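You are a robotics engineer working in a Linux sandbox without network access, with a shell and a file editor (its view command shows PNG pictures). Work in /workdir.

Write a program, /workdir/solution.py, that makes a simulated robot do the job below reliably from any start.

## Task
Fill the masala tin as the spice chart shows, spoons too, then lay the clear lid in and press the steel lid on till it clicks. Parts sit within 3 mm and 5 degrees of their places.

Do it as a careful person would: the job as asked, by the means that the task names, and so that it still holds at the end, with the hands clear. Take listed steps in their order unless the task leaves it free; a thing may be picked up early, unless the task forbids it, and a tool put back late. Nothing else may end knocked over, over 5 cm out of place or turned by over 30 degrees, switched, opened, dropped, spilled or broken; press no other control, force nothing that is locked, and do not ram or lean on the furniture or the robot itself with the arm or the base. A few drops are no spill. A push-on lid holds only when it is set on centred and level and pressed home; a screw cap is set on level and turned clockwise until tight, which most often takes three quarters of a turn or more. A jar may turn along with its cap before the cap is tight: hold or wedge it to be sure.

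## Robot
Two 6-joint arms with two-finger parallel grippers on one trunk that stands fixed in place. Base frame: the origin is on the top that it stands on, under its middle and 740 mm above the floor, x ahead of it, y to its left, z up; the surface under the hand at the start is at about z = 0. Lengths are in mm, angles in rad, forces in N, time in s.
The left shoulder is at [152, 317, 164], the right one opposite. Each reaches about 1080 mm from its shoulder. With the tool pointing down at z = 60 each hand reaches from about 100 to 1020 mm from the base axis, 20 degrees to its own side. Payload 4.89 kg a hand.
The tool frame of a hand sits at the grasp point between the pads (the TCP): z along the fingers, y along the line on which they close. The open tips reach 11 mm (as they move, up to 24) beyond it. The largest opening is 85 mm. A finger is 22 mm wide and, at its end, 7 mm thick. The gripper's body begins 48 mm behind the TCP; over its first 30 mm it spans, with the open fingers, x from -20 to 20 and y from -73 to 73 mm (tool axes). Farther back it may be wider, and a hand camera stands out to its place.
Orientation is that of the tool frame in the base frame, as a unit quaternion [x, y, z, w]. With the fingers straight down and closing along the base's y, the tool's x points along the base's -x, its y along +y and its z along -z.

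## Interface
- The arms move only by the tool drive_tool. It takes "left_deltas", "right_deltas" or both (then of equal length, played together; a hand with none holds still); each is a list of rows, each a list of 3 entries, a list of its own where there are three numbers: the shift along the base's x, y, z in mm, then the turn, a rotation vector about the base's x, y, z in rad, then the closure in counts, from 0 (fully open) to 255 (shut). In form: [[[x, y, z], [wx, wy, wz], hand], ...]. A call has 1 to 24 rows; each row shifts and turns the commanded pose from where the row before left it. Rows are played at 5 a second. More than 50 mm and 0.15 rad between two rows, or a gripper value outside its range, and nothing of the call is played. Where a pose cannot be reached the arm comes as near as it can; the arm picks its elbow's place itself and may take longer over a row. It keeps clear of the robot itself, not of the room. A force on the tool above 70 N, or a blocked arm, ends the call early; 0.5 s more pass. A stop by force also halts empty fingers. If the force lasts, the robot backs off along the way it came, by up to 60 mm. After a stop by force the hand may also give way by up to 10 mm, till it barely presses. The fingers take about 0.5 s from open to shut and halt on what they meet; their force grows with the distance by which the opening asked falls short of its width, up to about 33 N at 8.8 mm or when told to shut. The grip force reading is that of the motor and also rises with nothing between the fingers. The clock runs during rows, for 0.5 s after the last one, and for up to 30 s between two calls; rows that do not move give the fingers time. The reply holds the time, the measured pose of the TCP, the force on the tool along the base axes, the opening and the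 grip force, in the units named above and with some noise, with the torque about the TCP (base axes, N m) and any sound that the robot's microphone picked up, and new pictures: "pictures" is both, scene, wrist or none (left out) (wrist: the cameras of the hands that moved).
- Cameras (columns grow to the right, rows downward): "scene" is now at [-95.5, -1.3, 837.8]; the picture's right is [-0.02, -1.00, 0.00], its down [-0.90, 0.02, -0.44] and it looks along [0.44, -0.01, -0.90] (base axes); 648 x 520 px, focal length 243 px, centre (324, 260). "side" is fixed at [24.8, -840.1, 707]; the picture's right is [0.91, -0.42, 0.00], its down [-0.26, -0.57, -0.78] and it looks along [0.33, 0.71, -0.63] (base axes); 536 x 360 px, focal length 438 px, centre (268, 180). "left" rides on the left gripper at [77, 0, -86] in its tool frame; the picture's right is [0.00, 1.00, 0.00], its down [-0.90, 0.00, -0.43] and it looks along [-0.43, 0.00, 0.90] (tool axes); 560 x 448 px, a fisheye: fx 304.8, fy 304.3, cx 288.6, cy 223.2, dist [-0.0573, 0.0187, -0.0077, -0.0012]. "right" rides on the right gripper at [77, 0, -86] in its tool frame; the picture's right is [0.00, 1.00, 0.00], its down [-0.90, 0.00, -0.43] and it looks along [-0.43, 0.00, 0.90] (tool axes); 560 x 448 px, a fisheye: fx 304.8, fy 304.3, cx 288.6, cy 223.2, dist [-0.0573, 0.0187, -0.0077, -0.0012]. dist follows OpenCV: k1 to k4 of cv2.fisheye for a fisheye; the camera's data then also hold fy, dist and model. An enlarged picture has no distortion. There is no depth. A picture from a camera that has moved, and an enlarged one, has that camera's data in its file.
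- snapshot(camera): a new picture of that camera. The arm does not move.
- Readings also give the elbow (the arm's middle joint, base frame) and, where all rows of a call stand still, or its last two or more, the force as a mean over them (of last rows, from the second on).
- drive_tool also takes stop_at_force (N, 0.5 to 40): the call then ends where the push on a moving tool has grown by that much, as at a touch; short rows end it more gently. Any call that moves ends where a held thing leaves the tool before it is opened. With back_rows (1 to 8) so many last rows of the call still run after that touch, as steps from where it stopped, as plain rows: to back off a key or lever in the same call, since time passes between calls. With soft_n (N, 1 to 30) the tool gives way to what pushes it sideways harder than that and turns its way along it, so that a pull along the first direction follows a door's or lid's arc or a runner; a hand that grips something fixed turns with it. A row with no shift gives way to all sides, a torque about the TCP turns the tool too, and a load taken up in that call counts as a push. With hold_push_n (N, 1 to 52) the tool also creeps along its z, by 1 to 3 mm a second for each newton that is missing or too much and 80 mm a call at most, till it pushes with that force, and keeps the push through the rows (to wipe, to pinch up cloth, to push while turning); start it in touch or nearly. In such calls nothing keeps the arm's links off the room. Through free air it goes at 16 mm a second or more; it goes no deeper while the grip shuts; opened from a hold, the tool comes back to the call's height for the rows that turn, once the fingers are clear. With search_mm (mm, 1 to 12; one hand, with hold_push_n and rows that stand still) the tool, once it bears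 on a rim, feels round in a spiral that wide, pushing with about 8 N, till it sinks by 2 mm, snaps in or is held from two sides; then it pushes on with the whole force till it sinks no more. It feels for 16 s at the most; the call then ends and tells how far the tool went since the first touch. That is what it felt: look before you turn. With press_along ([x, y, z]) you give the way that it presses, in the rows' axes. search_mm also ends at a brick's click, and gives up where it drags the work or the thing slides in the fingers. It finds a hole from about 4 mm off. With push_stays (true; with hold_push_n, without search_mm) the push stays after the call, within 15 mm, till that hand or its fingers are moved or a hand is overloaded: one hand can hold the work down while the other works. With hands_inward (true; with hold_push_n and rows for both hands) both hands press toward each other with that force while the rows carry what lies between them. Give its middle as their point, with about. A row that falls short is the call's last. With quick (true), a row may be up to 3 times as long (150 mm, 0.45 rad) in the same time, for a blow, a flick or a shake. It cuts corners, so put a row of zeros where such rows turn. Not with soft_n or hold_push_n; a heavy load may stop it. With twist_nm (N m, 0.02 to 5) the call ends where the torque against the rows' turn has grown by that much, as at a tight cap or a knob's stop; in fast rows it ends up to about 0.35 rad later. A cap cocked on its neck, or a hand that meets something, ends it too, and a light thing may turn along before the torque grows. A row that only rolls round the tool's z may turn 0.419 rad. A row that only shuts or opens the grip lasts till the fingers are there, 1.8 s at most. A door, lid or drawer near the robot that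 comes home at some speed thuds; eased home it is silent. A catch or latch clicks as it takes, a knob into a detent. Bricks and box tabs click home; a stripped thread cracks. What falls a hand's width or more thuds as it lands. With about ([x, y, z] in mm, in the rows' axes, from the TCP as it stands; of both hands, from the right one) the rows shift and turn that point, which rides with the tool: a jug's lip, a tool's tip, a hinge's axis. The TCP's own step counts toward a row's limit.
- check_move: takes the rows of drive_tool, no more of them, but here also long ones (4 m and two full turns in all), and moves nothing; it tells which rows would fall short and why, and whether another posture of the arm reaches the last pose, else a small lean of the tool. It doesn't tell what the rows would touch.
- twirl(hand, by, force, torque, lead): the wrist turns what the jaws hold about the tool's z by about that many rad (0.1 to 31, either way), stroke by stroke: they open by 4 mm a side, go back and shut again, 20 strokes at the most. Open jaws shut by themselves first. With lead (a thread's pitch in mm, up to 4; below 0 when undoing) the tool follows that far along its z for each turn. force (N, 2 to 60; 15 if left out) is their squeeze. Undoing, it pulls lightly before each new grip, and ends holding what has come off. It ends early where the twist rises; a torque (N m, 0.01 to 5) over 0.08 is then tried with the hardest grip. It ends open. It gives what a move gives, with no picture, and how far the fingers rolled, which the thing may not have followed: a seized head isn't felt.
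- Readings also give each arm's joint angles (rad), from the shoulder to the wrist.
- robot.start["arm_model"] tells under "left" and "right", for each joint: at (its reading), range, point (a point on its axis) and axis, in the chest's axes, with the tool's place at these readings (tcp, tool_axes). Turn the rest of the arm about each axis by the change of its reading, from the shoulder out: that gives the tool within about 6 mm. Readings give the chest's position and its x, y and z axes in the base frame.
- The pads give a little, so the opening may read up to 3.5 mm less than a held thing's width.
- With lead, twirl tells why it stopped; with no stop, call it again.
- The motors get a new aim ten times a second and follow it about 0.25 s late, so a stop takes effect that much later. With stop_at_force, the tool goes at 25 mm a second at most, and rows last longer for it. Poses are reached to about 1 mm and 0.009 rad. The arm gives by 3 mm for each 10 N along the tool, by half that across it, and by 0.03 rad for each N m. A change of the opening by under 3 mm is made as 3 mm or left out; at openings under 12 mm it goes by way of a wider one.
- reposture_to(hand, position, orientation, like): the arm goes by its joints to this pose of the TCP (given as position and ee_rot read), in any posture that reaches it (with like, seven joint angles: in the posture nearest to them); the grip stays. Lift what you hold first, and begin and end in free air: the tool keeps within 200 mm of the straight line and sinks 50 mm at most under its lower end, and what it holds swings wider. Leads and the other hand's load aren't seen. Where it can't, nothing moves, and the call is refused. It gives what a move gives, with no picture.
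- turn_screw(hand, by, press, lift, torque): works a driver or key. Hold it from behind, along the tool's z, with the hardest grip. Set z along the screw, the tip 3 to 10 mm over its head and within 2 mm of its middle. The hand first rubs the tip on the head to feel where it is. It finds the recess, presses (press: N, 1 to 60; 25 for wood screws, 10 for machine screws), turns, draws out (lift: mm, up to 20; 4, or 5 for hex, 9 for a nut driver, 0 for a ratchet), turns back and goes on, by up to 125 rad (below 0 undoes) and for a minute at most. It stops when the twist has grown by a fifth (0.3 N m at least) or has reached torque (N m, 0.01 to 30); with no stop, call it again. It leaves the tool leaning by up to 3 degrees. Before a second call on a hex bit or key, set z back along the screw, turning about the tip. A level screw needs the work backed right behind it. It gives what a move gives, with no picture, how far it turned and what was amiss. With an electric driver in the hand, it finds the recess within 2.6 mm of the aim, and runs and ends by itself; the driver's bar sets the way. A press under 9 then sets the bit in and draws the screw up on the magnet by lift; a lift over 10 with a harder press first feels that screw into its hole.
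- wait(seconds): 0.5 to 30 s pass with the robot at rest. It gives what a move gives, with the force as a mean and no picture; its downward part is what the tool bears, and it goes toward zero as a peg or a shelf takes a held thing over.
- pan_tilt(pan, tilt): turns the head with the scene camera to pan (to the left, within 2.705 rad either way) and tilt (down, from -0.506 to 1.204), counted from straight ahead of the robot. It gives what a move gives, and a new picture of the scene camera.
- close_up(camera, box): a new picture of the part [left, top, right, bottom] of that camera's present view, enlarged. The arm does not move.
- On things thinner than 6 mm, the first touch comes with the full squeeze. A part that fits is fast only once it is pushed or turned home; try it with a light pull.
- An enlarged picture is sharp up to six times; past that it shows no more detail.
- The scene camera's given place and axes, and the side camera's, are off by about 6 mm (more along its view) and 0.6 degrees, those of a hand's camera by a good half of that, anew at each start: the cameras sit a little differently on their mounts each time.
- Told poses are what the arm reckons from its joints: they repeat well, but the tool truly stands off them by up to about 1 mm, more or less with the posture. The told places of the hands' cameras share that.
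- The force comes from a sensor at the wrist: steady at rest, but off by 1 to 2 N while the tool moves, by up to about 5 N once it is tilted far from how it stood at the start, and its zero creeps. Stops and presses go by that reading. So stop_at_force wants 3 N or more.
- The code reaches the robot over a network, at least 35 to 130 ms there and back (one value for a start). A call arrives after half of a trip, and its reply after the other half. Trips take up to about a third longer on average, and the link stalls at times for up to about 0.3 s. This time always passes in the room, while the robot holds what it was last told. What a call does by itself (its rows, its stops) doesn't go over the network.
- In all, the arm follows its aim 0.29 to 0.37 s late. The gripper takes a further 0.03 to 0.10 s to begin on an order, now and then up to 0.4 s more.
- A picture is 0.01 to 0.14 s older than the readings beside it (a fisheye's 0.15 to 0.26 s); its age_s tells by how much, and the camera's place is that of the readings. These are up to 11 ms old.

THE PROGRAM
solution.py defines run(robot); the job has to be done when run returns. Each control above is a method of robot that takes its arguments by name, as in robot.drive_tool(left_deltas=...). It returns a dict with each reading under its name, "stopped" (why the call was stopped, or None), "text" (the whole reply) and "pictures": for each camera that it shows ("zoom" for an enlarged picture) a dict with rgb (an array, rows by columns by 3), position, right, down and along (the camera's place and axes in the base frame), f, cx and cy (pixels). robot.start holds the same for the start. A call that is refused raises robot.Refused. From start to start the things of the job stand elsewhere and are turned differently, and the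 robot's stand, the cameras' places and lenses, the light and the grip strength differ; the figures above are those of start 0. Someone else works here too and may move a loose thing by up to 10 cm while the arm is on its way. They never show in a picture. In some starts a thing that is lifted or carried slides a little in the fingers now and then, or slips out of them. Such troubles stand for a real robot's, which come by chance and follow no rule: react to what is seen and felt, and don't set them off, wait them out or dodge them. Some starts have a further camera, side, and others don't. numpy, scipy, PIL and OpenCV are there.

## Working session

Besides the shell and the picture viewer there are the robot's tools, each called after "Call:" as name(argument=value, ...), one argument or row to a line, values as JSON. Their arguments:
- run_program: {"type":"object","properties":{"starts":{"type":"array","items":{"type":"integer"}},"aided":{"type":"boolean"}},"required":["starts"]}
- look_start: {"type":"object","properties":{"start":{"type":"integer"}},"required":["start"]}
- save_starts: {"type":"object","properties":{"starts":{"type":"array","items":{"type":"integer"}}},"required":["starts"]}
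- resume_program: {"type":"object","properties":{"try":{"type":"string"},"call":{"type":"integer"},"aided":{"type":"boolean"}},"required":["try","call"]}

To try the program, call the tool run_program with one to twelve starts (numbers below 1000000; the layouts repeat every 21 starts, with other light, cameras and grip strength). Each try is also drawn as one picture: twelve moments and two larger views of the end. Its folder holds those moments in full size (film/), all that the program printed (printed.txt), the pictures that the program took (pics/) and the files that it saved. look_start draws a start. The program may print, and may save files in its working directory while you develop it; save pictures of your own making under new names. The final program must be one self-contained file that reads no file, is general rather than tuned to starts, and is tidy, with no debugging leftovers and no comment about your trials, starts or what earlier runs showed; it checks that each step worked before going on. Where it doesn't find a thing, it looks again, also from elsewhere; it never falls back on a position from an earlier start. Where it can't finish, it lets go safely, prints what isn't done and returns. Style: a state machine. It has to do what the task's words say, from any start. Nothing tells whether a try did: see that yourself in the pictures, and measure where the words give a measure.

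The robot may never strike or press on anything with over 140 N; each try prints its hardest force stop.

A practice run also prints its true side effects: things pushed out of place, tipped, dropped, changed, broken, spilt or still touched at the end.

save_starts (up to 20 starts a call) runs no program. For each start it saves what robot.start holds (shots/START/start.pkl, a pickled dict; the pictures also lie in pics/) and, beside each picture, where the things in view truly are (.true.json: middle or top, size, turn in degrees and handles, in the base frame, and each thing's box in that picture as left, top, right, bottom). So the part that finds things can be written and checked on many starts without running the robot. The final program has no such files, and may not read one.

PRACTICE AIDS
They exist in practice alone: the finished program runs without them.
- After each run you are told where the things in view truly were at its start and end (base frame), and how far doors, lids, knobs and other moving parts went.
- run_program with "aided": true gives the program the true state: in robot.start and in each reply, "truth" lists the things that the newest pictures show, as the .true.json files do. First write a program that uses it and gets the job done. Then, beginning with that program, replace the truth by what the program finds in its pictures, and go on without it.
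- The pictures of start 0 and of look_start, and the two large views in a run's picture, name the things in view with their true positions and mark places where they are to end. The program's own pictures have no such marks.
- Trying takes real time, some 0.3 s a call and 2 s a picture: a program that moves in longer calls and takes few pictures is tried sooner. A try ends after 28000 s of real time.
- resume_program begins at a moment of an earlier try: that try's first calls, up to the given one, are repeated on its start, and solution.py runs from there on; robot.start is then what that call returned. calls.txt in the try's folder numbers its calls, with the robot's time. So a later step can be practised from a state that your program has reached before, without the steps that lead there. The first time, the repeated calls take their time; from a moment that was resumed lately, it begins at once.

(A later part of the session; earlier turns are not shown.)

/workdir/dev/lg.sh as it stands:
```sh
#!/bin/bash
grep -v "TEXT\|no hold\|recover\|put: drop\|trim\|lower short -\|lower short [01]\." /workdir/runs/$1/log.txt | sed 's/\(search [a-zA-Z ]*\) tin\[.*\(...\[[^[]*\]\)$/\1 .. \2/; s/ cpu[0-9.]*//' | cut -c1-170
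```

Call:
run_program(
  starts=[22,23,24,25,26,27,28,29,30,31,32,33],
  aided=true,
)

```text
start 22: the program ran to its end; ended at 758 s after 451 calls; force stops 0; side effects: none; picture: runs/040_start22/film.png
truly, at the start (base frame, mm): masala tin middle [276.0, 186.0, 33.0], turned -96.0 degrees; salt cup middle [292.0, -178.0, 20.0], turned 54.0 degrees; turmeric cup middle [109.0, 22.0, 20.0], turned -161.0 degrees; mustard cup middle [420.0, 549.0, 20.0], turned 149.0 degrees; coriander cup middle [445.0, 171.0, 20.0], turned 36.0 degrees; chilli cup middle [214.0, 345.0, 20.0], turned -109.0 degrees; cardamom cup middle [222.0, 0.0, 20.0], turned 123.0 degrees; cumin cup middle [362.0, -2.0, 20.0], turned 158.0 degrees; spice spoon middle [480.0, 448.0, 5.0], turned -5.0 degrees; spice spoon middle [382.0, 412.0, 5.0], turned 160.0 degrees; clear inner lid middle [245.0, 589.0, 9.0], turned 83.0 degrees; masala tin lid middle [91.0, -210.0, 18.0], turned 163.0 degrees; spice chart middle [583.0, -79.0, 133.0], turned -91.0 degrees; masala tin leaflet middle [653.0, 424.0, 133.0], turned -93.0 degrees
truly, at the end (base frame, mm): masala tin middle [276.0, 187.0, 33.0], turned -96.0 degrees; salt cup middle [276.0, 187.0, 24.0], turned 141.0 degrees; turmeric cup middle [216.0, 191.0, 24.0], turned -163.0 degrees; mustard cup middle [241.0, 137.0, 24.0], turned 153.0 degrees; coriander cup middle [302.0, 131.0, 24.0], turned 0.0 degrees; chilli cup middle [336.0, 180.0, 24.0], turned -165.0 degrees; cardamom cup middle [311.0, 235.0, 24.0], turned -151.0 degrees; cumin cup middle [251.0, 242.0, 24.0], turned 118.0 degrees; spice spoon middle [216.0, 193.0, 33.0], turned -96.0 degrees; spice spoon middle [337.0, 182.0, 33.0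], turned -95.0 degrees; clear inner lid middle [276.0, 187.0, 53.0], turned 22.0 degrees; masala tin lid middle [276.0, 187.0, 72.0], turned -122.0 degrees; masala tin leaflet middle [653.0, 424.0, 133.0], turned -93.0 degrees
JUDGE salt 0.0 ring [1.4 1.3 0.7 1.7 0.2 1.3] yaw -5.4 spoons [(0.4, -1, 33.0), (1.0, 0, 33.0)] lids [(0.0, 53.0), (0.0, 72.0)] tilts []
closed True troubles [] tries clear lid:ap6pu5

start 23: the program ran to its end; ended at 735 s after 517 calls; force stops 0; side effects: none; picture: runs/040_start23/film.png
truly, at the start (base frame, mm): masala tin middle [293.0, 140.0, 33.0], turned -101.0 degrees; salt cup middle [298.0, -62.0, 20.0], turned -100.0 degrees; turmeric cup middle [429.0, -82.0, 20.0], turned 62.0 degrees; mustard cup middle [465.0, 570.0, 20.0], turned -35.0 degrees; coriander cup middle [109.0, 280.0, 20.0], turned -41.0 degrees; chilli cup middle [553.0, 457.0, 20.0], turned 115.0 degrees; cardamom cup middle [428.0, 36.0, 20.0], turned -141.0 degrees; cumin cup middle [192.0, -31.0, 20.0], turned -10.0 degrees; spice spoon middle [477.0, 200.0, 5.0], turned 28.0 degrees; spice spoon middle [352.0, 588.0, 5.0], turned 171.0 degrees; clear inner lid middle [329.0, 421.0, 9.0], turned -109.0 degrees; masala tin lid middle [176.0, -214.0, 18.0], turned 147.0 degrees; spice chart middle [570.0, -189.0, 133.0], turned -99.0 degrees; masala tin leaflet middle [695.0, 326.0, 133.0], turned -104.0 degrees
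truly, at the end (base frame, mm): masala tin middle [293.0, 141.0, 33.0], turned -101.0 degrees; salt cup middle [294.0, 141.0, 24.0], turned -94.0 degrees; turmeric cup middle [234.0, 152.0, 24.0], turned -172.0 degrees; mustard cup middle [253.0, 96.0, 24.0], turned -35.0 degrees; coriander cup middle [312.0, 82.0, 24.0], turned -47.0 degrees; chilli cup middle [352.0, 127.0, 24.0], turned 97.0 degrees; cardamom cup middle [333.0, 184.0, 24.0], turned -82.0 degrees; cumin cup middle [275.0, 198.0, 24.0], turned -45.0 degrees; spice spoon middle [353.0, 128.0, 33.0], turned -102.0 degrees; spice spoon middle [233.0, 152.0, 33.0], turned -103.0 degrees; clear inner lid middle [293.0, 141.0, 53.0], turned 133.0 degrees; masala tin lid middle [293.0, 141.0, 72.0], turned 174.0 degrees
JUDGE salt 1.0 ring [1.2 1.5 0.6 1.8 0.8 1.9] yaw -12.2 spoons [(0.9, 0, 33.0), (2.0, -1, 33.0)] lids [(0.0, 53.0), (0.0, 72.0)] tilts []
closed True troubles ['stopped in row 13 (right hand): the held thing left the tool; the comm', 'stopped in row 18 (left hand): the held thing left the tool; the comma'] tries cumin cup:ap3pu3 turmeric spoon:ap2pu2ex1 steel lid:ap4pu2pr1

start 24: the program ran to its end; ended at 614 s after 446 calls; force stops 0; side effects: none; picture: runs/040_start24/film.png
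truly, at the start (base frame, mm): masala tin middle [331.0, 136.0, 33.0], turned 171.0 degrees; salt cup middle [368.0, -52.0, 20.0], turned -60.0 degrees; turmeric cup middle [136.0, 87.0, 20.0], turned 75.0 degrees; mustard cup middle [513.0, 319.0, 20.0], turned 83.0 degrees; coriander cup middle [180.0, 245.0, 20.0], turned 160.0 degrees; chilli cup middle [298.0, 338.0, 20.0], turned -19.0 degrees; cardamom cup middle [251.0, -29.0, 20.0], turned -134.0 degrees; cumin cup middle [114.0, 3.0, 20.0], turned -112.0 degrees; spice spoon middle [528.0, 449.0, 5.0], turned 25.0 degrees; spice spoon middle [440.0, 314.0, 5.0], turned -160.0 degrees; clear inner lid middle [330.0, 583.0, 9.0], turned 9.0 degrees; masala tin lid middle [141.0, -189.0, 18.0], turned 172.0 degrees; spice chart middle [592.0, -114.0, 133.0], turned -110.0 degrees; masala tin leaflet middle [683.0, 342.0, 133.0], turned -103.0 degrees
truly, at the end (base frame, mm): masala tin middle [332.0, 137.0, 33.0], turned 171.0 degrees; salt cup middle [331.0, 137.0, 24.0], turned -27.0 degrees; turmeric cup middle [273.0, 148.0, 24.0], turned 119.0 degrees; mustard cup middle [291.0, 92.0, 24.0], turned 114.0 degrees; coriander cup middle [350.0, 78.0, 24.0], turned 144.0 degrees; chilli cup middle [390.0, 124.0, 24.0], turned -32.0 degrees; cardamom cup middle [372.0, 182.0, 24.0], turned -154.0 degrees; cumin cup middle [312.0, 194.0, 24.0], turned -62.0 degrees; spice spoon middle [273.0, 150.0, 33.0], turned -103.0 degrees; spice spoon middle [391.0, 123.0, 33.0], turned -103.0 degrees; clear inner lid middle [333.0, 136.0, 53.0], turned -151.0 degrees; masala tin lid middle [332.0, 137.0, 72.0], turned -173.0 degrees
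JUDGE salt 1.0 ring [1.4 1.8 0.7 1.4 1.2 0.3] yaw -11.8 spoons [(0.7, -1, 33.0), (1.6, -1, 33.0)] lids [(1.4, 53.0), (0.0, 72.0)] tilts []
closed True troubles [] tries salt cup:ap4pu1nu1 chilli cup:ap1pu1nu1 turmeric spoon:ap1pu1nu1

start 25: the program ran to its end; ended at 576 s after 409 calls; force stops 0; side effects: none; picture: runs/040_start25/film.png
truly, at the start (base frame, mm): masala tin middle [301.0, -101.0, 33.0], turned -97.0 degrees; salt cup middle [460.0, -239.0, 20.0], turned -72.0 degrees; turmeric cup middle [75.0, -132.0, 20.0], turned -169.0 degrees; mustard cup middle [524.0, 183.0, 20.0], turned -78.0 degrees; coriander cup middle [280.0, 106.0, 20.0], turned 109.0 degrees; chilli cup middle [131.0, 18.0, 20.0], turned -52.0 degrees; cardamom cup middle [84.0, -262.0, 20.0], turned -175.0 degrees; cumin cup middle [463.0, -86.0, 20.0], turned 122.0 degrees; spice spoon middle [375.0, 125.0, 5.0], turned 14.0 degrees; spice spoon middle [470.0, 321.0, 5.0], turned 68.0 degrees; clear inner lid middle [313.0, 323.0, 9.0], turned -93.0 degrees; masala tin lid middle [272.0, -481.0, 18.0], turned -31.0 degrees; spice chart middle [628.0, -311.0, 133.0], turned -95.0 degrees; masala tin leaflet middle [675.0, 82.0, 133.0], turned -99.0 degrees
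truly, at the end (base frame, mm): masala tin middle [302.0, -101.0, 33.0], turned -97.0 degrees; salt cup middle [303.0, -100.0, 24.0], turned -45.0 degrees; turmeric cup middle [242.0, -96.0, 24.0], turned 109.0 degrees; mustard cup middle [266.0, -150.0, 24.0], turned 179.0 degrees; coriander cup middle [327.0, -156.0, 24.0], turned 91.0 degrees; chilli cup middle [361.0, -108.0, 24.0], turned -93.0 degrees; cardamom cup middle [338.0, -52.0, 24.0], turned 67.0 degrees; cumin cup middle [277.0, -45.0, 24.0], turned -160.0 degrees; spice spoon middle [361.0, -108.0, 33.0], turned -96.0 degrees; spice spoon middle [242.0, -94.0, 33.0], turned -96.0 degrees; clear inner lid middle [302.0, -102.0, 53.0], turned -153.0 degrees; masala tin lid middle [302.0, -101.0, 72.0], turned 41.0 degrees; spice chart middle [628.0, -311.0, 133.0], turned -95.0 degrees
JUDGE salt 1.4 ring [1.4 0.4 0.5 1.3 0.8 0.5] yaw -5.9 spoons [(1.4, 0, 33.0), (0.8, 0, 33.0)] lids [(1.0, 53.0), (0.0, 72.0)] tilts []
closed True troubles [] tries cardamom cup:ap2pu1nu1 turmeric spoon:ap1pu1nu1

start 26: the program ran to its end; ended at 578 s after 398 calls; force stops 0; side effects: none; picture: runs/040_start26/film.png
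truly, at the start (base frame, mm): masala tin middle [290.0, -43.0, 33.0], turned -86.0 degrees; salt cup middle [156.0, -217.0, 20.0], turned -146.0 degrees; turmeric cup middle [483.0, -340.0, 20.0], turned 111.0 degrees; mustard cup middle [95.0, -78.0, 20.0], turned 0.0 degrees; coriander cup middle [278.0, 169.0, 20.0], turned 123.0 degrees; chilli cup middle [481.0, 276.0, 20.0], turned -88.0 degrees; cardamom cup middle [373.0, -224.0, 20.0], turned -79.0 degrees; cumin cup middle [486.0, -172.0, 20.0], turned 144.0 degrees; spice spoon middle [442.0, -40.0, 5.0], turned 99.0 degrees; spice spoon middle [450.0, 212.0, 5.0], turned -5.0 degrees; clear inner lid middle [290.0, 344.0, 9.0], turned 65.0 degrees; masala tin lid middle [296.0, -487.0, 18.0], turned -7.0 degrees; masala tin leaflet middle [640.0, 212.0, 133.0], turned -89.0 degrees; spice chart middle [650.0, -177.0, 133.0], turned -91.0 degrees
truly, at the end (base frame, mm): masala tin middle [290.0, -43.0, 33.0], turned -86.0 degrees; salt cup middle [290.0, -42.0, 24.0], turned -127.0 degrees; turmeric cup middle [230.0, -43.0, 24.0], turned 101.0 degrees; mustard cup middle [260.0, -95.0, 24.0], turned -52.0 degrees; coriander cup middle [320.0, -95.0, 24.0], turned 101.0 degrees; chilli cup middle [351.0, -43.0, 24.0], turned -8.0 degrees; cardamom cup middle [321.0, 9.0, 24.0], turned -52.0 degrees; cumin cup middle [260.0, 10.0, 24.0], turned 54.0 degrees; spice spoon middle [352.0, -42.0, 33.0], turned -89.0 degrees; spice spoon middle [230.0, -42.0, 33.0], turned -90.0 degrees; clear inner lid middle [290.0, -42.0, 53.0], turned -47.0 degrees; masala tin lid middle [290.0, -43.0, 72.0], turned 81.0 degrees
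JUDGE salt 1.0 ring [0.5 0.5 0.5 0.5 0.5 0.6] yaw -0.2 spoons [(1.9, 1, 33.0), (0.9, 0, 33.0)] lids [(1.0, 53.0), (0.0, 72.0)] tilts []
closed True troubles ['stopped in row 12 (left hand): the held thing left the tool; the comma'] tries salt cup:ap3pu1 chilli cup:ap2pu2 chilli spoon:ap1pu1nu1 turmeric spoon:ap1pu1nu1

start 27: the program ran to its end; ended at 568 s after 414 calls; force stops 0; side effects: none; picture: runs/040_start27/film.png
truly, at the start (base frame, mm): masala tin middle [331.0, -83.0, 33.0], turned -83.0 degrees; salt cup middle [544.0, -323.0, 20.0], turned 146.0 degrees; turmeric cup middle [173.0, -221.0, 20.0], turned -150.0 degrees; mustard cup middle [513.0, 76.0, 20.0], turned -97.0 degrees; coriander cup middle [499.0, -58.0, 20.0], turned -69.0 degrees; chilli cup middle [283.0, 96.0, 20.0], turned -71.0 degrees; cardamom cup middle [395.0, -272.0, 20.0], turned 29.0 degrees; cumin cup middle [510.0, -177.0, 20.0], turned -173.0 degrees; spice spoon middle [390.0, 257.0, 5.0], turned -92.0 degrees; spice spoon middle [380.0, 67.0, 5.0], turned -85.0 degrees; clear inner lid middle [255.0, 258.0, 9.0], turned -88.0 degrees; masala tin lid middle [370.0, -473.0, 18.0], turned 20.0 degrees; masala tin leaflet middle [650.0, 196.0, 133.0], turned -82.0 degrees; spice chart middle [721.0, -186.0, 133.0], turned -81.0 degrees
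truly, at the end (base frame, mm): masala tin middle [331.0, -83.0, 33.0], turned -83.0 degrees; salt cup middle [331.0, -83.0, 24.0], turned -175.0 degrees; turmeric cup middle [273.0, -92.0, 24.0], turned 164.0 degrees; mustard cup middle [310.0, -139.0, 24.0], turned -177.0 degrees; coriander cup middle [370.0, -130.0, 24.0], turned -135.0 degrees; chilli cup middle [392.0, -74.0, 24.0], turned 170.0 degrees; cardamom cup middle [353.0, -27.0, 24.0], turned -77.0 degrees; cumin cup middle [294.0, -35.0, 24.0], turned 107.0 degrees; spice spoon middle [272.0, -91.0, 33.0], turned -82.0 degrees; spice spoon middle [392.0, -73.0, 33.0], turned -82.0 degrees; clear inner lid middle [332.0, -83.0, 53.0], turned -127.0 degrees; masala tin lid middle [331.0, -83.0, 72.0], turned 89.0 degrees
JUDGE salt 0.0 ring [1.2 1.1 1.  1.8 1.2 0.4] yaw 8.8 spoons [(1.4, -1, 33.0), (1.4, -1, 33.0)] lids [(1.0, 53.0), (0.0, 72.0)] tilts []
closed True troubles ['stopped in row 13 (left hand): the held thing left the tool; the comma', 'stopped in row 6 (right hand): the held thing left the tool; the comma'] tries turmeric spoon:ap3pu2ex1 steel lid:ap3pu2pr1

start 28: the program ran to its end; ended at 642 s after 478 calls; force stops 0; side effects: none; picture: runs/040_start28/film.png
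truly, at the start (base frame, mm): masala tin middle [299.0, 49.0, 33.0], turned -95.0 degrees; salt cup middle [401.0, -116.0, 20.0], turned 27.0 degrees; turmeric cup middle [130.0, -31.0, 20.0], turned -118.0 degrees; mustard cup middle [441.0, 328.0, 20.0], turned 73.0 degrees; coriander cup middle [345.0, 293.0, 20.0], turned 177.0 degrees; chilli cup middle [490.0, 4.0, 20.0], turned -156.0 degrees; cardamom cup middle [202.0, 281.0, 20.0], turned -121.0 degrees; cumin cup middle [442.0, -279.0, 20.0], turned 46.0 degrees; spice spoon middle [446.0, 88.0, 5.0], turned -114.0 degrees; spice spoon middle [428.0, 429.0, 5.0], turned -91.0 degrees; clear inner lid middle [260.0, 480.0, 9.0], turned -119.0 degrees; masala tin lid middle [193.0, -238.0, 18.0], turned 21.0 degrees; masala tin leaflet middle [660.0, 273.0, 133.0], turned -96.0 degrees; spice chart middle [639.0, -151.0, 133.0], turned -95.0 degrees
truly, at the end (base frame, mm): masala tin middle [301.0, 49.0, 33.0], turned -95.0 degrees; salt cup middle [301.0, 49.0, 24.0], turned 51.0 degrees; turmeric cup middle [241.0, 53.0, 24.0], turned 88.0 degrees; mustard cup middle [266.0, -1.0, 24.0], turned 113.0 degrees; coriander cup middle [327.0, -6.0, 24.0], turned 127.0 degrees; chilli cup middle [360.0, 44.0, 24.0], turned -116.0 degrees; cardamom cup middle [335.0, 99.0, 24.0], turned -111.0 degrees; cumin cup middle [275.0, 103.0, 24.0], turned 146.0 degrees; spice spoon middle [361.0, 44.0, 33.0], turned -95.0 degrees; spice spoon middle [241.0, 55.0, 33.0], turned -95.0 degrees; clear inner lid middle [301.0, 49.0, 53.0], turned 13.0 degrees; masala tin lid middle [301.0, 49.0, 72.0], turned 36.0 degrees
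JUDGE salt 0.0 ring [1.3 0.4 0.8 0.8 0.6 0.3] yaw -4.5 spoons [(0.4, -1, 33.0), (1.3, -1, 33.0)] lids [(0.0, 53.0), (0.0, 72.0)] tilts []
closed True troubles [] tries turmeric spoon:ap1pu1nu1 clear lid:ap5pu3

start 29: the program ran to its end; ended at 758 s after 533 calls; force stops 0; side effects: none; picture: runs/040_start29/film.png
truly, at the start (base frame, mm): masala tin middle [266.0, 82.0, 33.0], turned -105.0 degrees; salt cup middle [385.0, -144.0, 20.0], turned 12.0 degrees; turmeric cup middle [103.0, 158.0, 20.0], turned -51.0 degrees; mustard cup middle [404.0, 278.0, 20.0], turned -102.0 degrees; coriander cup middle [442.0, 159.0, 20.0], turned 14.0 degrees; chilli cup middle [131.0, 291.0, 20.0], turned -55.0 degrees; cardamom cup middle [442.0, 38.0, 20.0], turned -109.0 degrees; cumin cup middle [293.0, -82.0, 20.0], turned 179.0 degrees; spice spoon middle [433.0, -35.0, 5.0], turned -47.0 degrees; spice spoon middle [510.0, 403.0, 5.0], turned -122.0 degrees; clear inner lid middle [362.0, 490.0, 9.0], turned -61.0 degrees; masala tin lid middle [46.0, -204.0, 18.0], turned -10.0 degrees; spice chart middle [567.0, -133.0, 133.0], turned -102.0 degrees; masala tin leaflet middle [678.0, 250.0, 133.0], turned -106.0 degrees
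truly, at the end (base frame, mm): masala tin middle [265.0, 82.0, 33.0], turned -105.0 degrees; salt cup middle [265.0, 82.0, 24.0], turned 42.0 degrees; turmeric cup middle [207.0, 95.0, 24.0], turned -29.0 degrees; mustard cup middle [223.0, 38.0, 24.0], turned -20.0 degrees; coriander cup middle [282.0, 23.0, 24.0], turned -28.0 degrees; chilli cup middle [325.0, 67.0, 24.0], turned -9.0 degrees; cardamom cup middle [307.0, 125.0, 24.0], turned -54.0 degrees; cumin cup middle [249.0, 140.0, 24.0], turned -143.0 degrees; spice spoon middle [325.0, 67.0, 33.0], turned -104.0 degrees; spice spoon middle [207.0, 96.0, 33.0], turned -103.0 degrees; clear inner lid middle [360.0, 492.0, 9.0], turned 25.0 degrees; masala tin lid middle [46.0, -204.0, 18.0], turned -10.0 degrees
JUDGE salt 0.0 ring [1.4 0.9 0.4 1.7 0.8 0.6] yaw -13.9 spoons [(1.4, 0, 33.0), (0.9, 1, 33.0)] lids [(420.9, 9.0), (360.2, 18.0)] tilts []
closed False troubles [] tries mustard cup:ap2pu2 clear lid:ap8pu8

start 30: the program ran to its end; ended at 822 s after 611 calls; force stops 0; side effects: none; picture: runs/040_start30/film.png
truly, at the start (base frame, mm): masala tin middle [276.0, 108.0, 33.0], turned -92.0 degrees; salt cup middle [432.0, -108.0, 20.0], turned 103.0 degrees; turmeric cup middle [101.0, 4.0, 20.0], turned 42.0 degrees; mustard cup middle [346.0, 258.0, 20.0], turned -136.0 degrees; coriander cup middle [432.0, 86.0, 20.0], turned -45.0 degrees; chilli cup middle [150.0, 269.0, 20.0], turned -124.0 degrees; cardamom cup middle [255.0, -62.0, 20.0], turned -117.0 degrees; cumin cup middle [420.0, -10.0, 20.0], turned 112.0 degrees; spice spoon middle [427.0, 210.0, 5.0], turned 100.0 degrees; spice spoon middle [434.0, 426.0, 5.0], turned -16.0 degrees; clear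 inner lid middle [254.0, 419.0, 9.0], turned 93.0 degrees; masala tin lid middle [154.0, -241.0, 18.0], turned 94.0 degrees; spice chart middle [596.0, -30.0, 133.0], turned -97.0 degrees; masala tin leaflet middle [642.0, 368.0, 133.0], turned -89.0 degrees
truly, at the end (base frame, mm): masala tin middle [276.0, 110.0, 33.0], turned -92.0 degrees; salt cup middle [276.0, 110.0, 24.0], turned 124.0 degrees; turmeric cup middle [216.0, 110.0, 24.0], turned 22.0 degrees; mustard cup middle [246.0, 57.0, 24.0], turned -104.0 degrees; coriander cup middle [306.0, 57.0, 24.0], turned -50.0 degrees; chilli cup middle [336.0, 110.0, 24.0], turned 38.0 degrees; cardamom cup middle [307.0, 162.0, 24.0], turned -120.0 degrees; cumin cup middle [245.0, 162.0, 24.0], turned -108.0 degrees; spice spoon middle [335.0, 111.0, 33.0], turned -89.0 degrees; spice spoon middle [216.0, 111.0, 33.0], turned -90.0 degrees; clear inner lid middle [277.0, 109.0, 53.0], turned -139.0 degrees; masala tin lid middle [276.0, 110.0, 72.0], turned 112.0 degrees; masala tin leaflet middle [642.0, 368.0, 133.0], turned -89.0 degrees
JUDGE salt 0.0 ring [0.5 0.7 0.7 0.5 0.8 0.8] yaw -0.0 spoons [(1.8, 1, 33.0), (1.1, 0, 33.0)] lids [(1.4, 53.0), (0.0, 72.0)] tilts []
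closed True troubles ['stopped in row 6 (left hand): the held thing left the tool; the comman'] tries mustard cup:ap1pu1nu1 turmeric cup:ap2pu1nu1 chilli cup:ap3pu2nu1 chilli spoon:ap1pu1nu1 turmeric spoon:ap1pu1nu1 clear lid:ap6pu5

start 31: the program ran to its end; ended at 860 s after 569 calls; force stops 0; side effects: none; picture: runs/040_start31/film.png
truly, at the start (base frame, mm): masala tin middle [294.0, 186.0, 33.0], turned -94.0 degrees; salt cup middle [451.0, -55.0, 20.0], turned -132.0 degrees; turmeric cup middle [211.0, 24.0, 20.0], turned -84.0 degrees; mustard cup middle [30.0, 263.0, 20.0], turned -58.0 degrees; coriander cup middle [132.0, 142.0, 20.0], turned -78.0 degrees; chilli cup middle [376.0, 339.0, 20.0], turned -152.0 degrees; cardamom cup middle [475.0, 235.0, 20.0], turned -153.0 degrees; cumin cup middle [325.0, 13.0, 20.0], turned 77.0 degrees; spice spoon middle [153.0, 323.0, 5.0], turned -175.0 degrees; spice spoon middle [457.0, 431.0, 5.0], turned -117.0 degrees; clear inner lid middle [297.0, 555.0, 9.0], turned 82.0 degrees; masala tin lid middle [180.0, -216.0, 18.0], turned -155.0 degrees; spice chart middle [619.0, -42.0, 133.0], turned -93.0 degrees; masala tin leaflet middle [655.0, 418.0, 133.0], turned -92.0 degrees
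truly, at the end (base frame, mm): masala tin middle [294.0, 186.0, 33.0], turned -94.0 degrees; salt cup middle [294.0, 187.0, 24.0], turned -66.0 degrees; turmeric cup middle [233.0, 189.0, 24.0], turned 63.0 degrees; mustard cup middle [261.0, 136.0, 24.0], turned 41.0 degrees; coriander cup middle [321.0, 131.0, 24.0], turned -102.0 degrees; chilli cup middle [354.0, 182.0, 24.0], turned -151.0 degrees; cardamom cup middle [327.0, 236.0, 24.0], turned 100.0 degrees; cumin cup middle [267.0, 240.0, 24.0], turned 42.0 degrees; spice spoon middle [354.0, 183.0, 33.0], turned -93.0 degrees; spice spoon middle [233.0, 190.0, 33.0], turned -93.0 degrees; clear inner lid middle [294.0, 185.0, 53.0], turned 1.0 degrees; masala tin lid middle [294.0, 186.0, 72.0], turned -169.0 degrees; masala tin leaflet middle [655.0, 418.0, 133.0], turned -92.0 degrees
JUDGE salt 1.0 ring [0.5 0.9 0.6 0.9 0.1 0.6] yaw -3.5 spoons [(0.8, 0, 33.0), (0.7, 0, 33.0)] lids [(1.0, 53.0), (0.0, 72.0)] tilts []
closed True troubles ['the fingers did not close on the spoon', 'the fingers did not close on the spoon'] tries turmeric cup:ap5pu2nu1 coriander cup:ap1pu1nu1 chilli cup:ap1pu1nu1 chilli spoon:ap4pu1nu2 turmeric spoon:ap1pu1nu1

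start 32: the program ran to its end; ended at 760 s after 515 calls; force stops 0; side effects: none; picture: runs/040_start32/film.png
truly, at the start (base frame, mm): masala tin middle [207.0, 93.0, 33.0], turned -125.0 degrees; salt cup middle [72.0, -249.0, 20.0], turned 15.0 degrees; turmeric cup middle [-17.0, 147.0, 20.0], turned -14.0 degrees; mustard cup middle [547.0, 282.0, 20.0], turned -37.0 degrees; coriander cup middle [462.0, 132.0, 20.0], turned -126.0 degrees; chilli cup middle [351.0, 202.0, 20.0], turned 130.0 degrees; cardamom cup middle [174.0, -133.0, 20.0], turned -160.0 degrees; cumin cup middle [378.0, 82.0, 20.0], turned -129.0 degrees; spice spoon middle [44.0, 223.0, 5.0], turned -168.0 degrees; spice spoon middle [474.0, 353.0, 5.0], turned 161.0 degrees; clear inner lid middle [252.0, 396.0, 9.0], turned -43.0 degrees; masala tin lid middle [-94.0, -188.0, 18.0], turned -131.0 degrees; spice chart middle [400.0, -255.0, 133.0], turned -118.0 degrees; masala tin leaflet middle [659.0, 90.0, 133.0], turned -124.0 degrees
truly, at the end (base frame, mm): masala tin middle [207.0, 94.0, 33.0], turned -125.0 degrees; salt cup middle [208.0, 93.0, 24.0], turned 112.0 degrees; turmeric cup middle [156.0, 126.0, 24.0], turned 15.0 degrees; mustard cup middle [154.0, 67.0, 24.0], turned -178.0 degrees; coriander cup middle [204.0, 33.0, 24.0], turned -178.0 degrees; chilli cup middle [258.0, 60.0, 24.0], turned 125.0 degrees; cardamom cup middle [262.0, 120.0, 24.0], turned 157.0 degrees; cumin cup middle [211.0, 154.0, 24.0], turned 154.0 degrees; spice spoon middle [258.0, 59.0, 33.0], turned -124.0 degrees; spice spoon middle [157.0, 127.0, 33.0], turned -124.0 degrees; clear inner lid middle [208.0, 93.0, 53.0], turned -105.0 degrees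; masala tin lid middle [207.0, 94.0, 72.0], turned -111.0 degrees; spice chart middle [400.0, -255.0, 133.0], turned -118.0 degrees
JUDGE salt 1.4 ring [0.9 0.8 1.1 1.3 0.6 1.5] yaw -33.4 spoons [(1.8, -1, 33.0), (0.6, -1, 33.0)] lids [(1.4, 53.0), (0.0, 72.0)] tilts []
closed True troubles ['stopped in row 4 (right hand): the held thing left the tool; the comma', 'stopped in row 4 (left hand): the held thing left the tool; the comman'] tries salt cup:ap3pu1 mustard cup:ap1pu1nu1 coriander cup:ap1pu1nu1 cumin cup:ap1pu1nu1 cardamom cup:ap1pu1nu1 chilli spoon:ap3pu1 turmeric spoon:ap1pu1nu1 clear lid:ap5pu1 steel lid:ap3pu2pr1

start 33: the program ran to its end; ended at 527 s after 367 calls; force stops 0; side effects: none; picture: runs/040_start33/film.png
truly, at the start (base frame, mm): masala tin middle [264.0, 148.0, 33.0], turned -87.0 degrees; salt cup middle [358.0, -104.0, 20.0], turned 36.0 degrees; turmeric cup middle [125.0, -10.0, 20.0], turned 77.0 degrees; mustard cup middle [261.0, 375.0, 20.0], turned -180.0 degrees; coriander cup middle [85.0, 159.0, 20.0], turned 111.0 degrees; chilli cup middle [58.0, 283.0, 20.0], turned 78.0 degrees; cardamom cup middle [345.0, -7.0, 20.0], turned 107.0 degrees; cumin cup middle [431.0, 9.0, 20.0], turned 81.0 degrees; spice spoon middle [431.0, 253.0, 5.0], turned 22.0 degrees; spice spoon middle [420.0, 182.0, 5.0], turned 34.0 degrees; clear inner lid middle [301.0, 569.0, 9.0], turned 146.0 degrees; masala tin lid middle [162.0, -188.0, 18.0], turned 102.0 degrees; masala tin leaflet middle [566.0, 406.0, 133.0], turned -84.0 degrees; spice chart middle [609.0, 12.0, 133.0], turned -84.0 degrees
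truly, at the end (base frame, mm): masala tin middle [265.0, 149.0, 33.0], turned -87.0 degrees; salt cup middle [265.0, 149.0, 24.0], turned 75.0 degrees; turmeric cup middle [205.0, 140.0, 24.0], turned 114.0 degrees; mustard cup middle [241.0, 93.0, 24.0], turned -132.0 degrees; coriander cup middle [301.0, 100.0, 24.0], turned 127.0 degrees; chilli cup middle [325.0, 156.0, 24.0], turned 92.0 degrees; cardamom cup middle [287.0, 204.0, 24.0], turned 45.0 degrees; cumin cup middle [229.0, 197.0, 24.0], turned 46.0 degrees; spice spoon middle [203.0, 141.0, 33.0], turned -84.0 degrees; spice spoon middle [324.0, 157.0, 33.0], turned -83.0 degrees; clear inner lid middle [265.0, 149.0, 53.0], turned 56.0 degrees; masala tin lid middle [265.0, 149.0, 72.0], turned 146.0 degrees; masala tin leaflet middle [566.0, 406.0, 133.0], turned -84.0 degrees
JUDGE salt 0.0 ring [0.6 1.  0.6 1.4 0.6 1.6] yaw 7.2 spoons [(2.0, -1, 33.0), (1.1, 0, 33.0)] lids [(0.0, 53.0), (0.0, 72.0)] tilts []
closed True troubles [] tries
```

```bash
cd /workdir && ls && wc -l src/* && dev/lg.sh 040_start29 | tail -80
```

```text
__pycache__
dev
pics
runs
shots
solution.py
src
start0
v
  195 src/1_geometry.py
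  214 src/2_world.py
  137 src/3_view.py
  256 src/4a_vision.py
   76 src/4b_chart.py
  243 src/5_arm.py
  240 src/6_grasp.py
  620 src/7_job.py
 1981 total
[224] t354 put cumin cup 
[232] t359 inspect cumin cup saltcu:0.5 mustcu:0.3 turmcu:0.5 coricu:0.1 chilcu:1.1 cumicu:0.8
   locate cardamom cup [444.  39.   0.] -> [475.4  83.4   0. ] view 60
[237] t368 approach cardamom cup left [456.3  63.1  51.  -27.    0. ] w5.5 a0.0 o26 direct True s33
[243] t372 approach cardamom cup left [484.9 108.4  51.  -21.    0. ] w5.5 a0.0 o26 direct True s34
[247] t378 grasp cardamom cup w 5.2 dF [-0.5 -0.3 -0.8]
   hold True [1.9 0.  0. ] w 5.2
[252] t395 put cardamom cup 
[261] t399 inspect cardamom cup saltcu:0.8 mustcu:0.6 turmcu:1.1 coricu:0.6 chilcu:1.2 cumicu:0.1 cardcu:0.7
[266] t405 approach chilli spoon left [441.1 -41.4  28.5 -47.2   0. ] w8 a0.0 o30 direct True s20
[270] t411 grasp chilli spoon w 8.0 dF [-0.5 -0.1 -0.7]
   lower short 2.0 above [ 0.  -0.6] xy err [-0.1 -1. ] F [ 0.6 -0.8  0.5]
[275] t426 put chilli spoon 
[284] t431 inspect chilli spoon saltcu:0.3 mustcu:0.3 turmcu:0.5 coricu:0.2 chilcu:1.0 cumicu:0.3 cardcu:0.4 chilsp:0.5/-0.9deg
[289] t439 approach turmeric spoon left [505.3 396.5  28.5  58.    0. ] w8 a0.0 o30 direct True s26
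[294] t444 grasp turmeric spoon w 8.0 dF [ 0.   0.2 -0.6]
[298] t461 put turmeric spoon 
[307] t466 inspect turmeric spoon saltcu:0.5 mustcu:0.3 turmcu:0.6 coricu:0.2 chilcu:1.0 cumicu:0.8 cardcu:0.6 chilsp:0.5/-1.1deg turmsp:0.3/0.5deg
[312] t471 approach clear lid left [361.1 490.5  30.   39.    0. ] w19 a0.0 o54 direct True s49
[316] t476 grasp clear lid w 18.4 dF [-0.1  1.  -1.4]
   hold False [-2.2 -3.6  0. ] w 18.8
[320] t484 put clear lid 
   lower short 4.5 above [0.1 0.1] xy err [0.4 0.1] F [ 0.5 -0.4  0.1]
[327] t495 set_aside clear lid 
   locate clear lid [360.3 490.1   0. ] -> [365.6 489.5   0. ] view 81
[333] t502 approach clear lid left [365.5 489.4  30.   39.    0. ] w19 a0.0 o54 direct True s49
[339] t507 grasp clear lid w 18.8 dF [-0.2  0.6 -2.1]
   lower short 10.9 above [-0.1  0. ] xy err [-0.1  0.5] F [ 0.5 -0.5 -0.1]
   hold True [ 3.9 -2.   0. ] w 18.8
   lower short 3.7 above [-0.1 -1. ] xy err [ 0.7 -1.3] F [ 1.1 -1.5 -3. ]
   hold True [-2.3  0.3  0. ] w 18.8
   lower short 19.9 above [0.  0.2] xy err [-0.2  0.1] F [ 0.1 -0.4 -1.1]
   hold False [4.1 2.  0. ] w 18.8
[343] t529 put clear lid 
[362] t541 set_aside clear lid 
   locate clear lid [359.4 491.2   0. ] -> [354.6 494.    0. ] view 90
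[368] t548 approach clear lid left [354.4 494.1  30.   39.    0. ] w19 a0.0 o54 direct True s49
[374] t553 grasp clear lid w 18.8 dF [ 1.1 -0.1 -1.5]
   lower short 19.4 above [-0.1  0. ] xy err [-0.2  0.3] F [ 0.4 -0.3 -0.6]
   hold False [ 3.8 -2.3  0. ] w 18.8
[378] t565 put clear lid 
[389] t576 set_aside clear lid 
   locate clear lid [361.1 490.    0. ] -> [358.8 493.3   0. ] view 97
[395] t583 approach clear lid left [359.  493.4  30.   39.    0. ] w19 a0.0 o54 direct True s49
[401] t588 grasp clear lid w 18.8 dF [-0.8 -0.3 -1.2]
   lower short 11.9 above [-0.   0.2] xy err [-0.7  0.8] F [0.2 0.4 2.1]
   hold False [ 5.  -0.3  0. ] w 18.8
[405] t601 put clear lid 
[416] t612 set_aside clear lid 
   locate clear lid [360.1 489.7   0. ] -> [355.9 492.4   0. ] view 104
[422] t618 approach clear lid left [356.2 492.7  30.   39.    0. ] w19 a0.0 o54 direct True s49
[428] t624 grasp clear lid w 18.8 dF [-0.4 -0.5 -2. ]
   lower short 14.3 above [-0.4  0.3] xy err [0.2 0.2] F [-0.1 -0.4  0.1]
   hold False [ 6.3 -0.   0. ] w 18.8
[432] t636 put clear lid 
[443] t648 set_aside clear lid 
   locate clear lid [360.4 489.5   0. ] -> [355.6 492.7   0. ] view 111
[449] t654 approach clear lid left [355.6 492.5  30.   39.    0. ] w19 a0.0 o54 direct True s49
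[455] t660 grasp clear lid w 18.4 dF [ 0.  -0.2 -1.9]
   lower short 18.3 above [0.5 0.1] xy err [0.1 0.4] F [ 0.1 -0.3 -0.7]
   hold False [ 6.3 -0.1  0. ] w 18.4
[459] t672 put clear lid 
[470] t683 set_aside clear lid 
   locate clear lid [359.9 490.    0. ] -> [354.9 493.5   0. ] view 118
[476] t690 approach clear lid left [354.8 493.3  30.   39.    0. ] w19 a0.0 o54 direct True s49
[482] t695 grasp clear lid w 18.8 dF [ 0.  -0.3 -2.5]
   lower short 11.6 above [ 0.1 -0.3] xy err [-0.4  0.5] F [-1.3 -0.1  1.1]
   hold False [6.1 0.4 0. ] w 18.8
[486] t708 put clear lid 
[497] t719 set_aside clear lid 
   locate clear lid [359.6 489.8   0. ] -> [354.8 492.8   0. ] view 125
[503] t725 approach clear lid left [354.5 492.6  30.   39.    0. ] w19 a0.0 o54 direct True s49
[509] t731 grasp clear lid w 18.8 dF [ 0.  -0.3 -2. ]
   lower short 18.3 above [-0.1 -0.5] xy err [ 0.1 -0.4] F [ 0.2  0.1 -0.9]
   hold False [ 6.3 -2.1  0. ] w 18.8
[513] t743 put clear lid 
   lower short 4.1 above [0.1 0.4] xy err [0.4 0.2] F [ 0.2  0.  -0.3]
[524] t754 set_aside clear lid 
Not done: place the clear lid, place the steel lid, press the steel lid on
[530] t757 finish clear lid 
```

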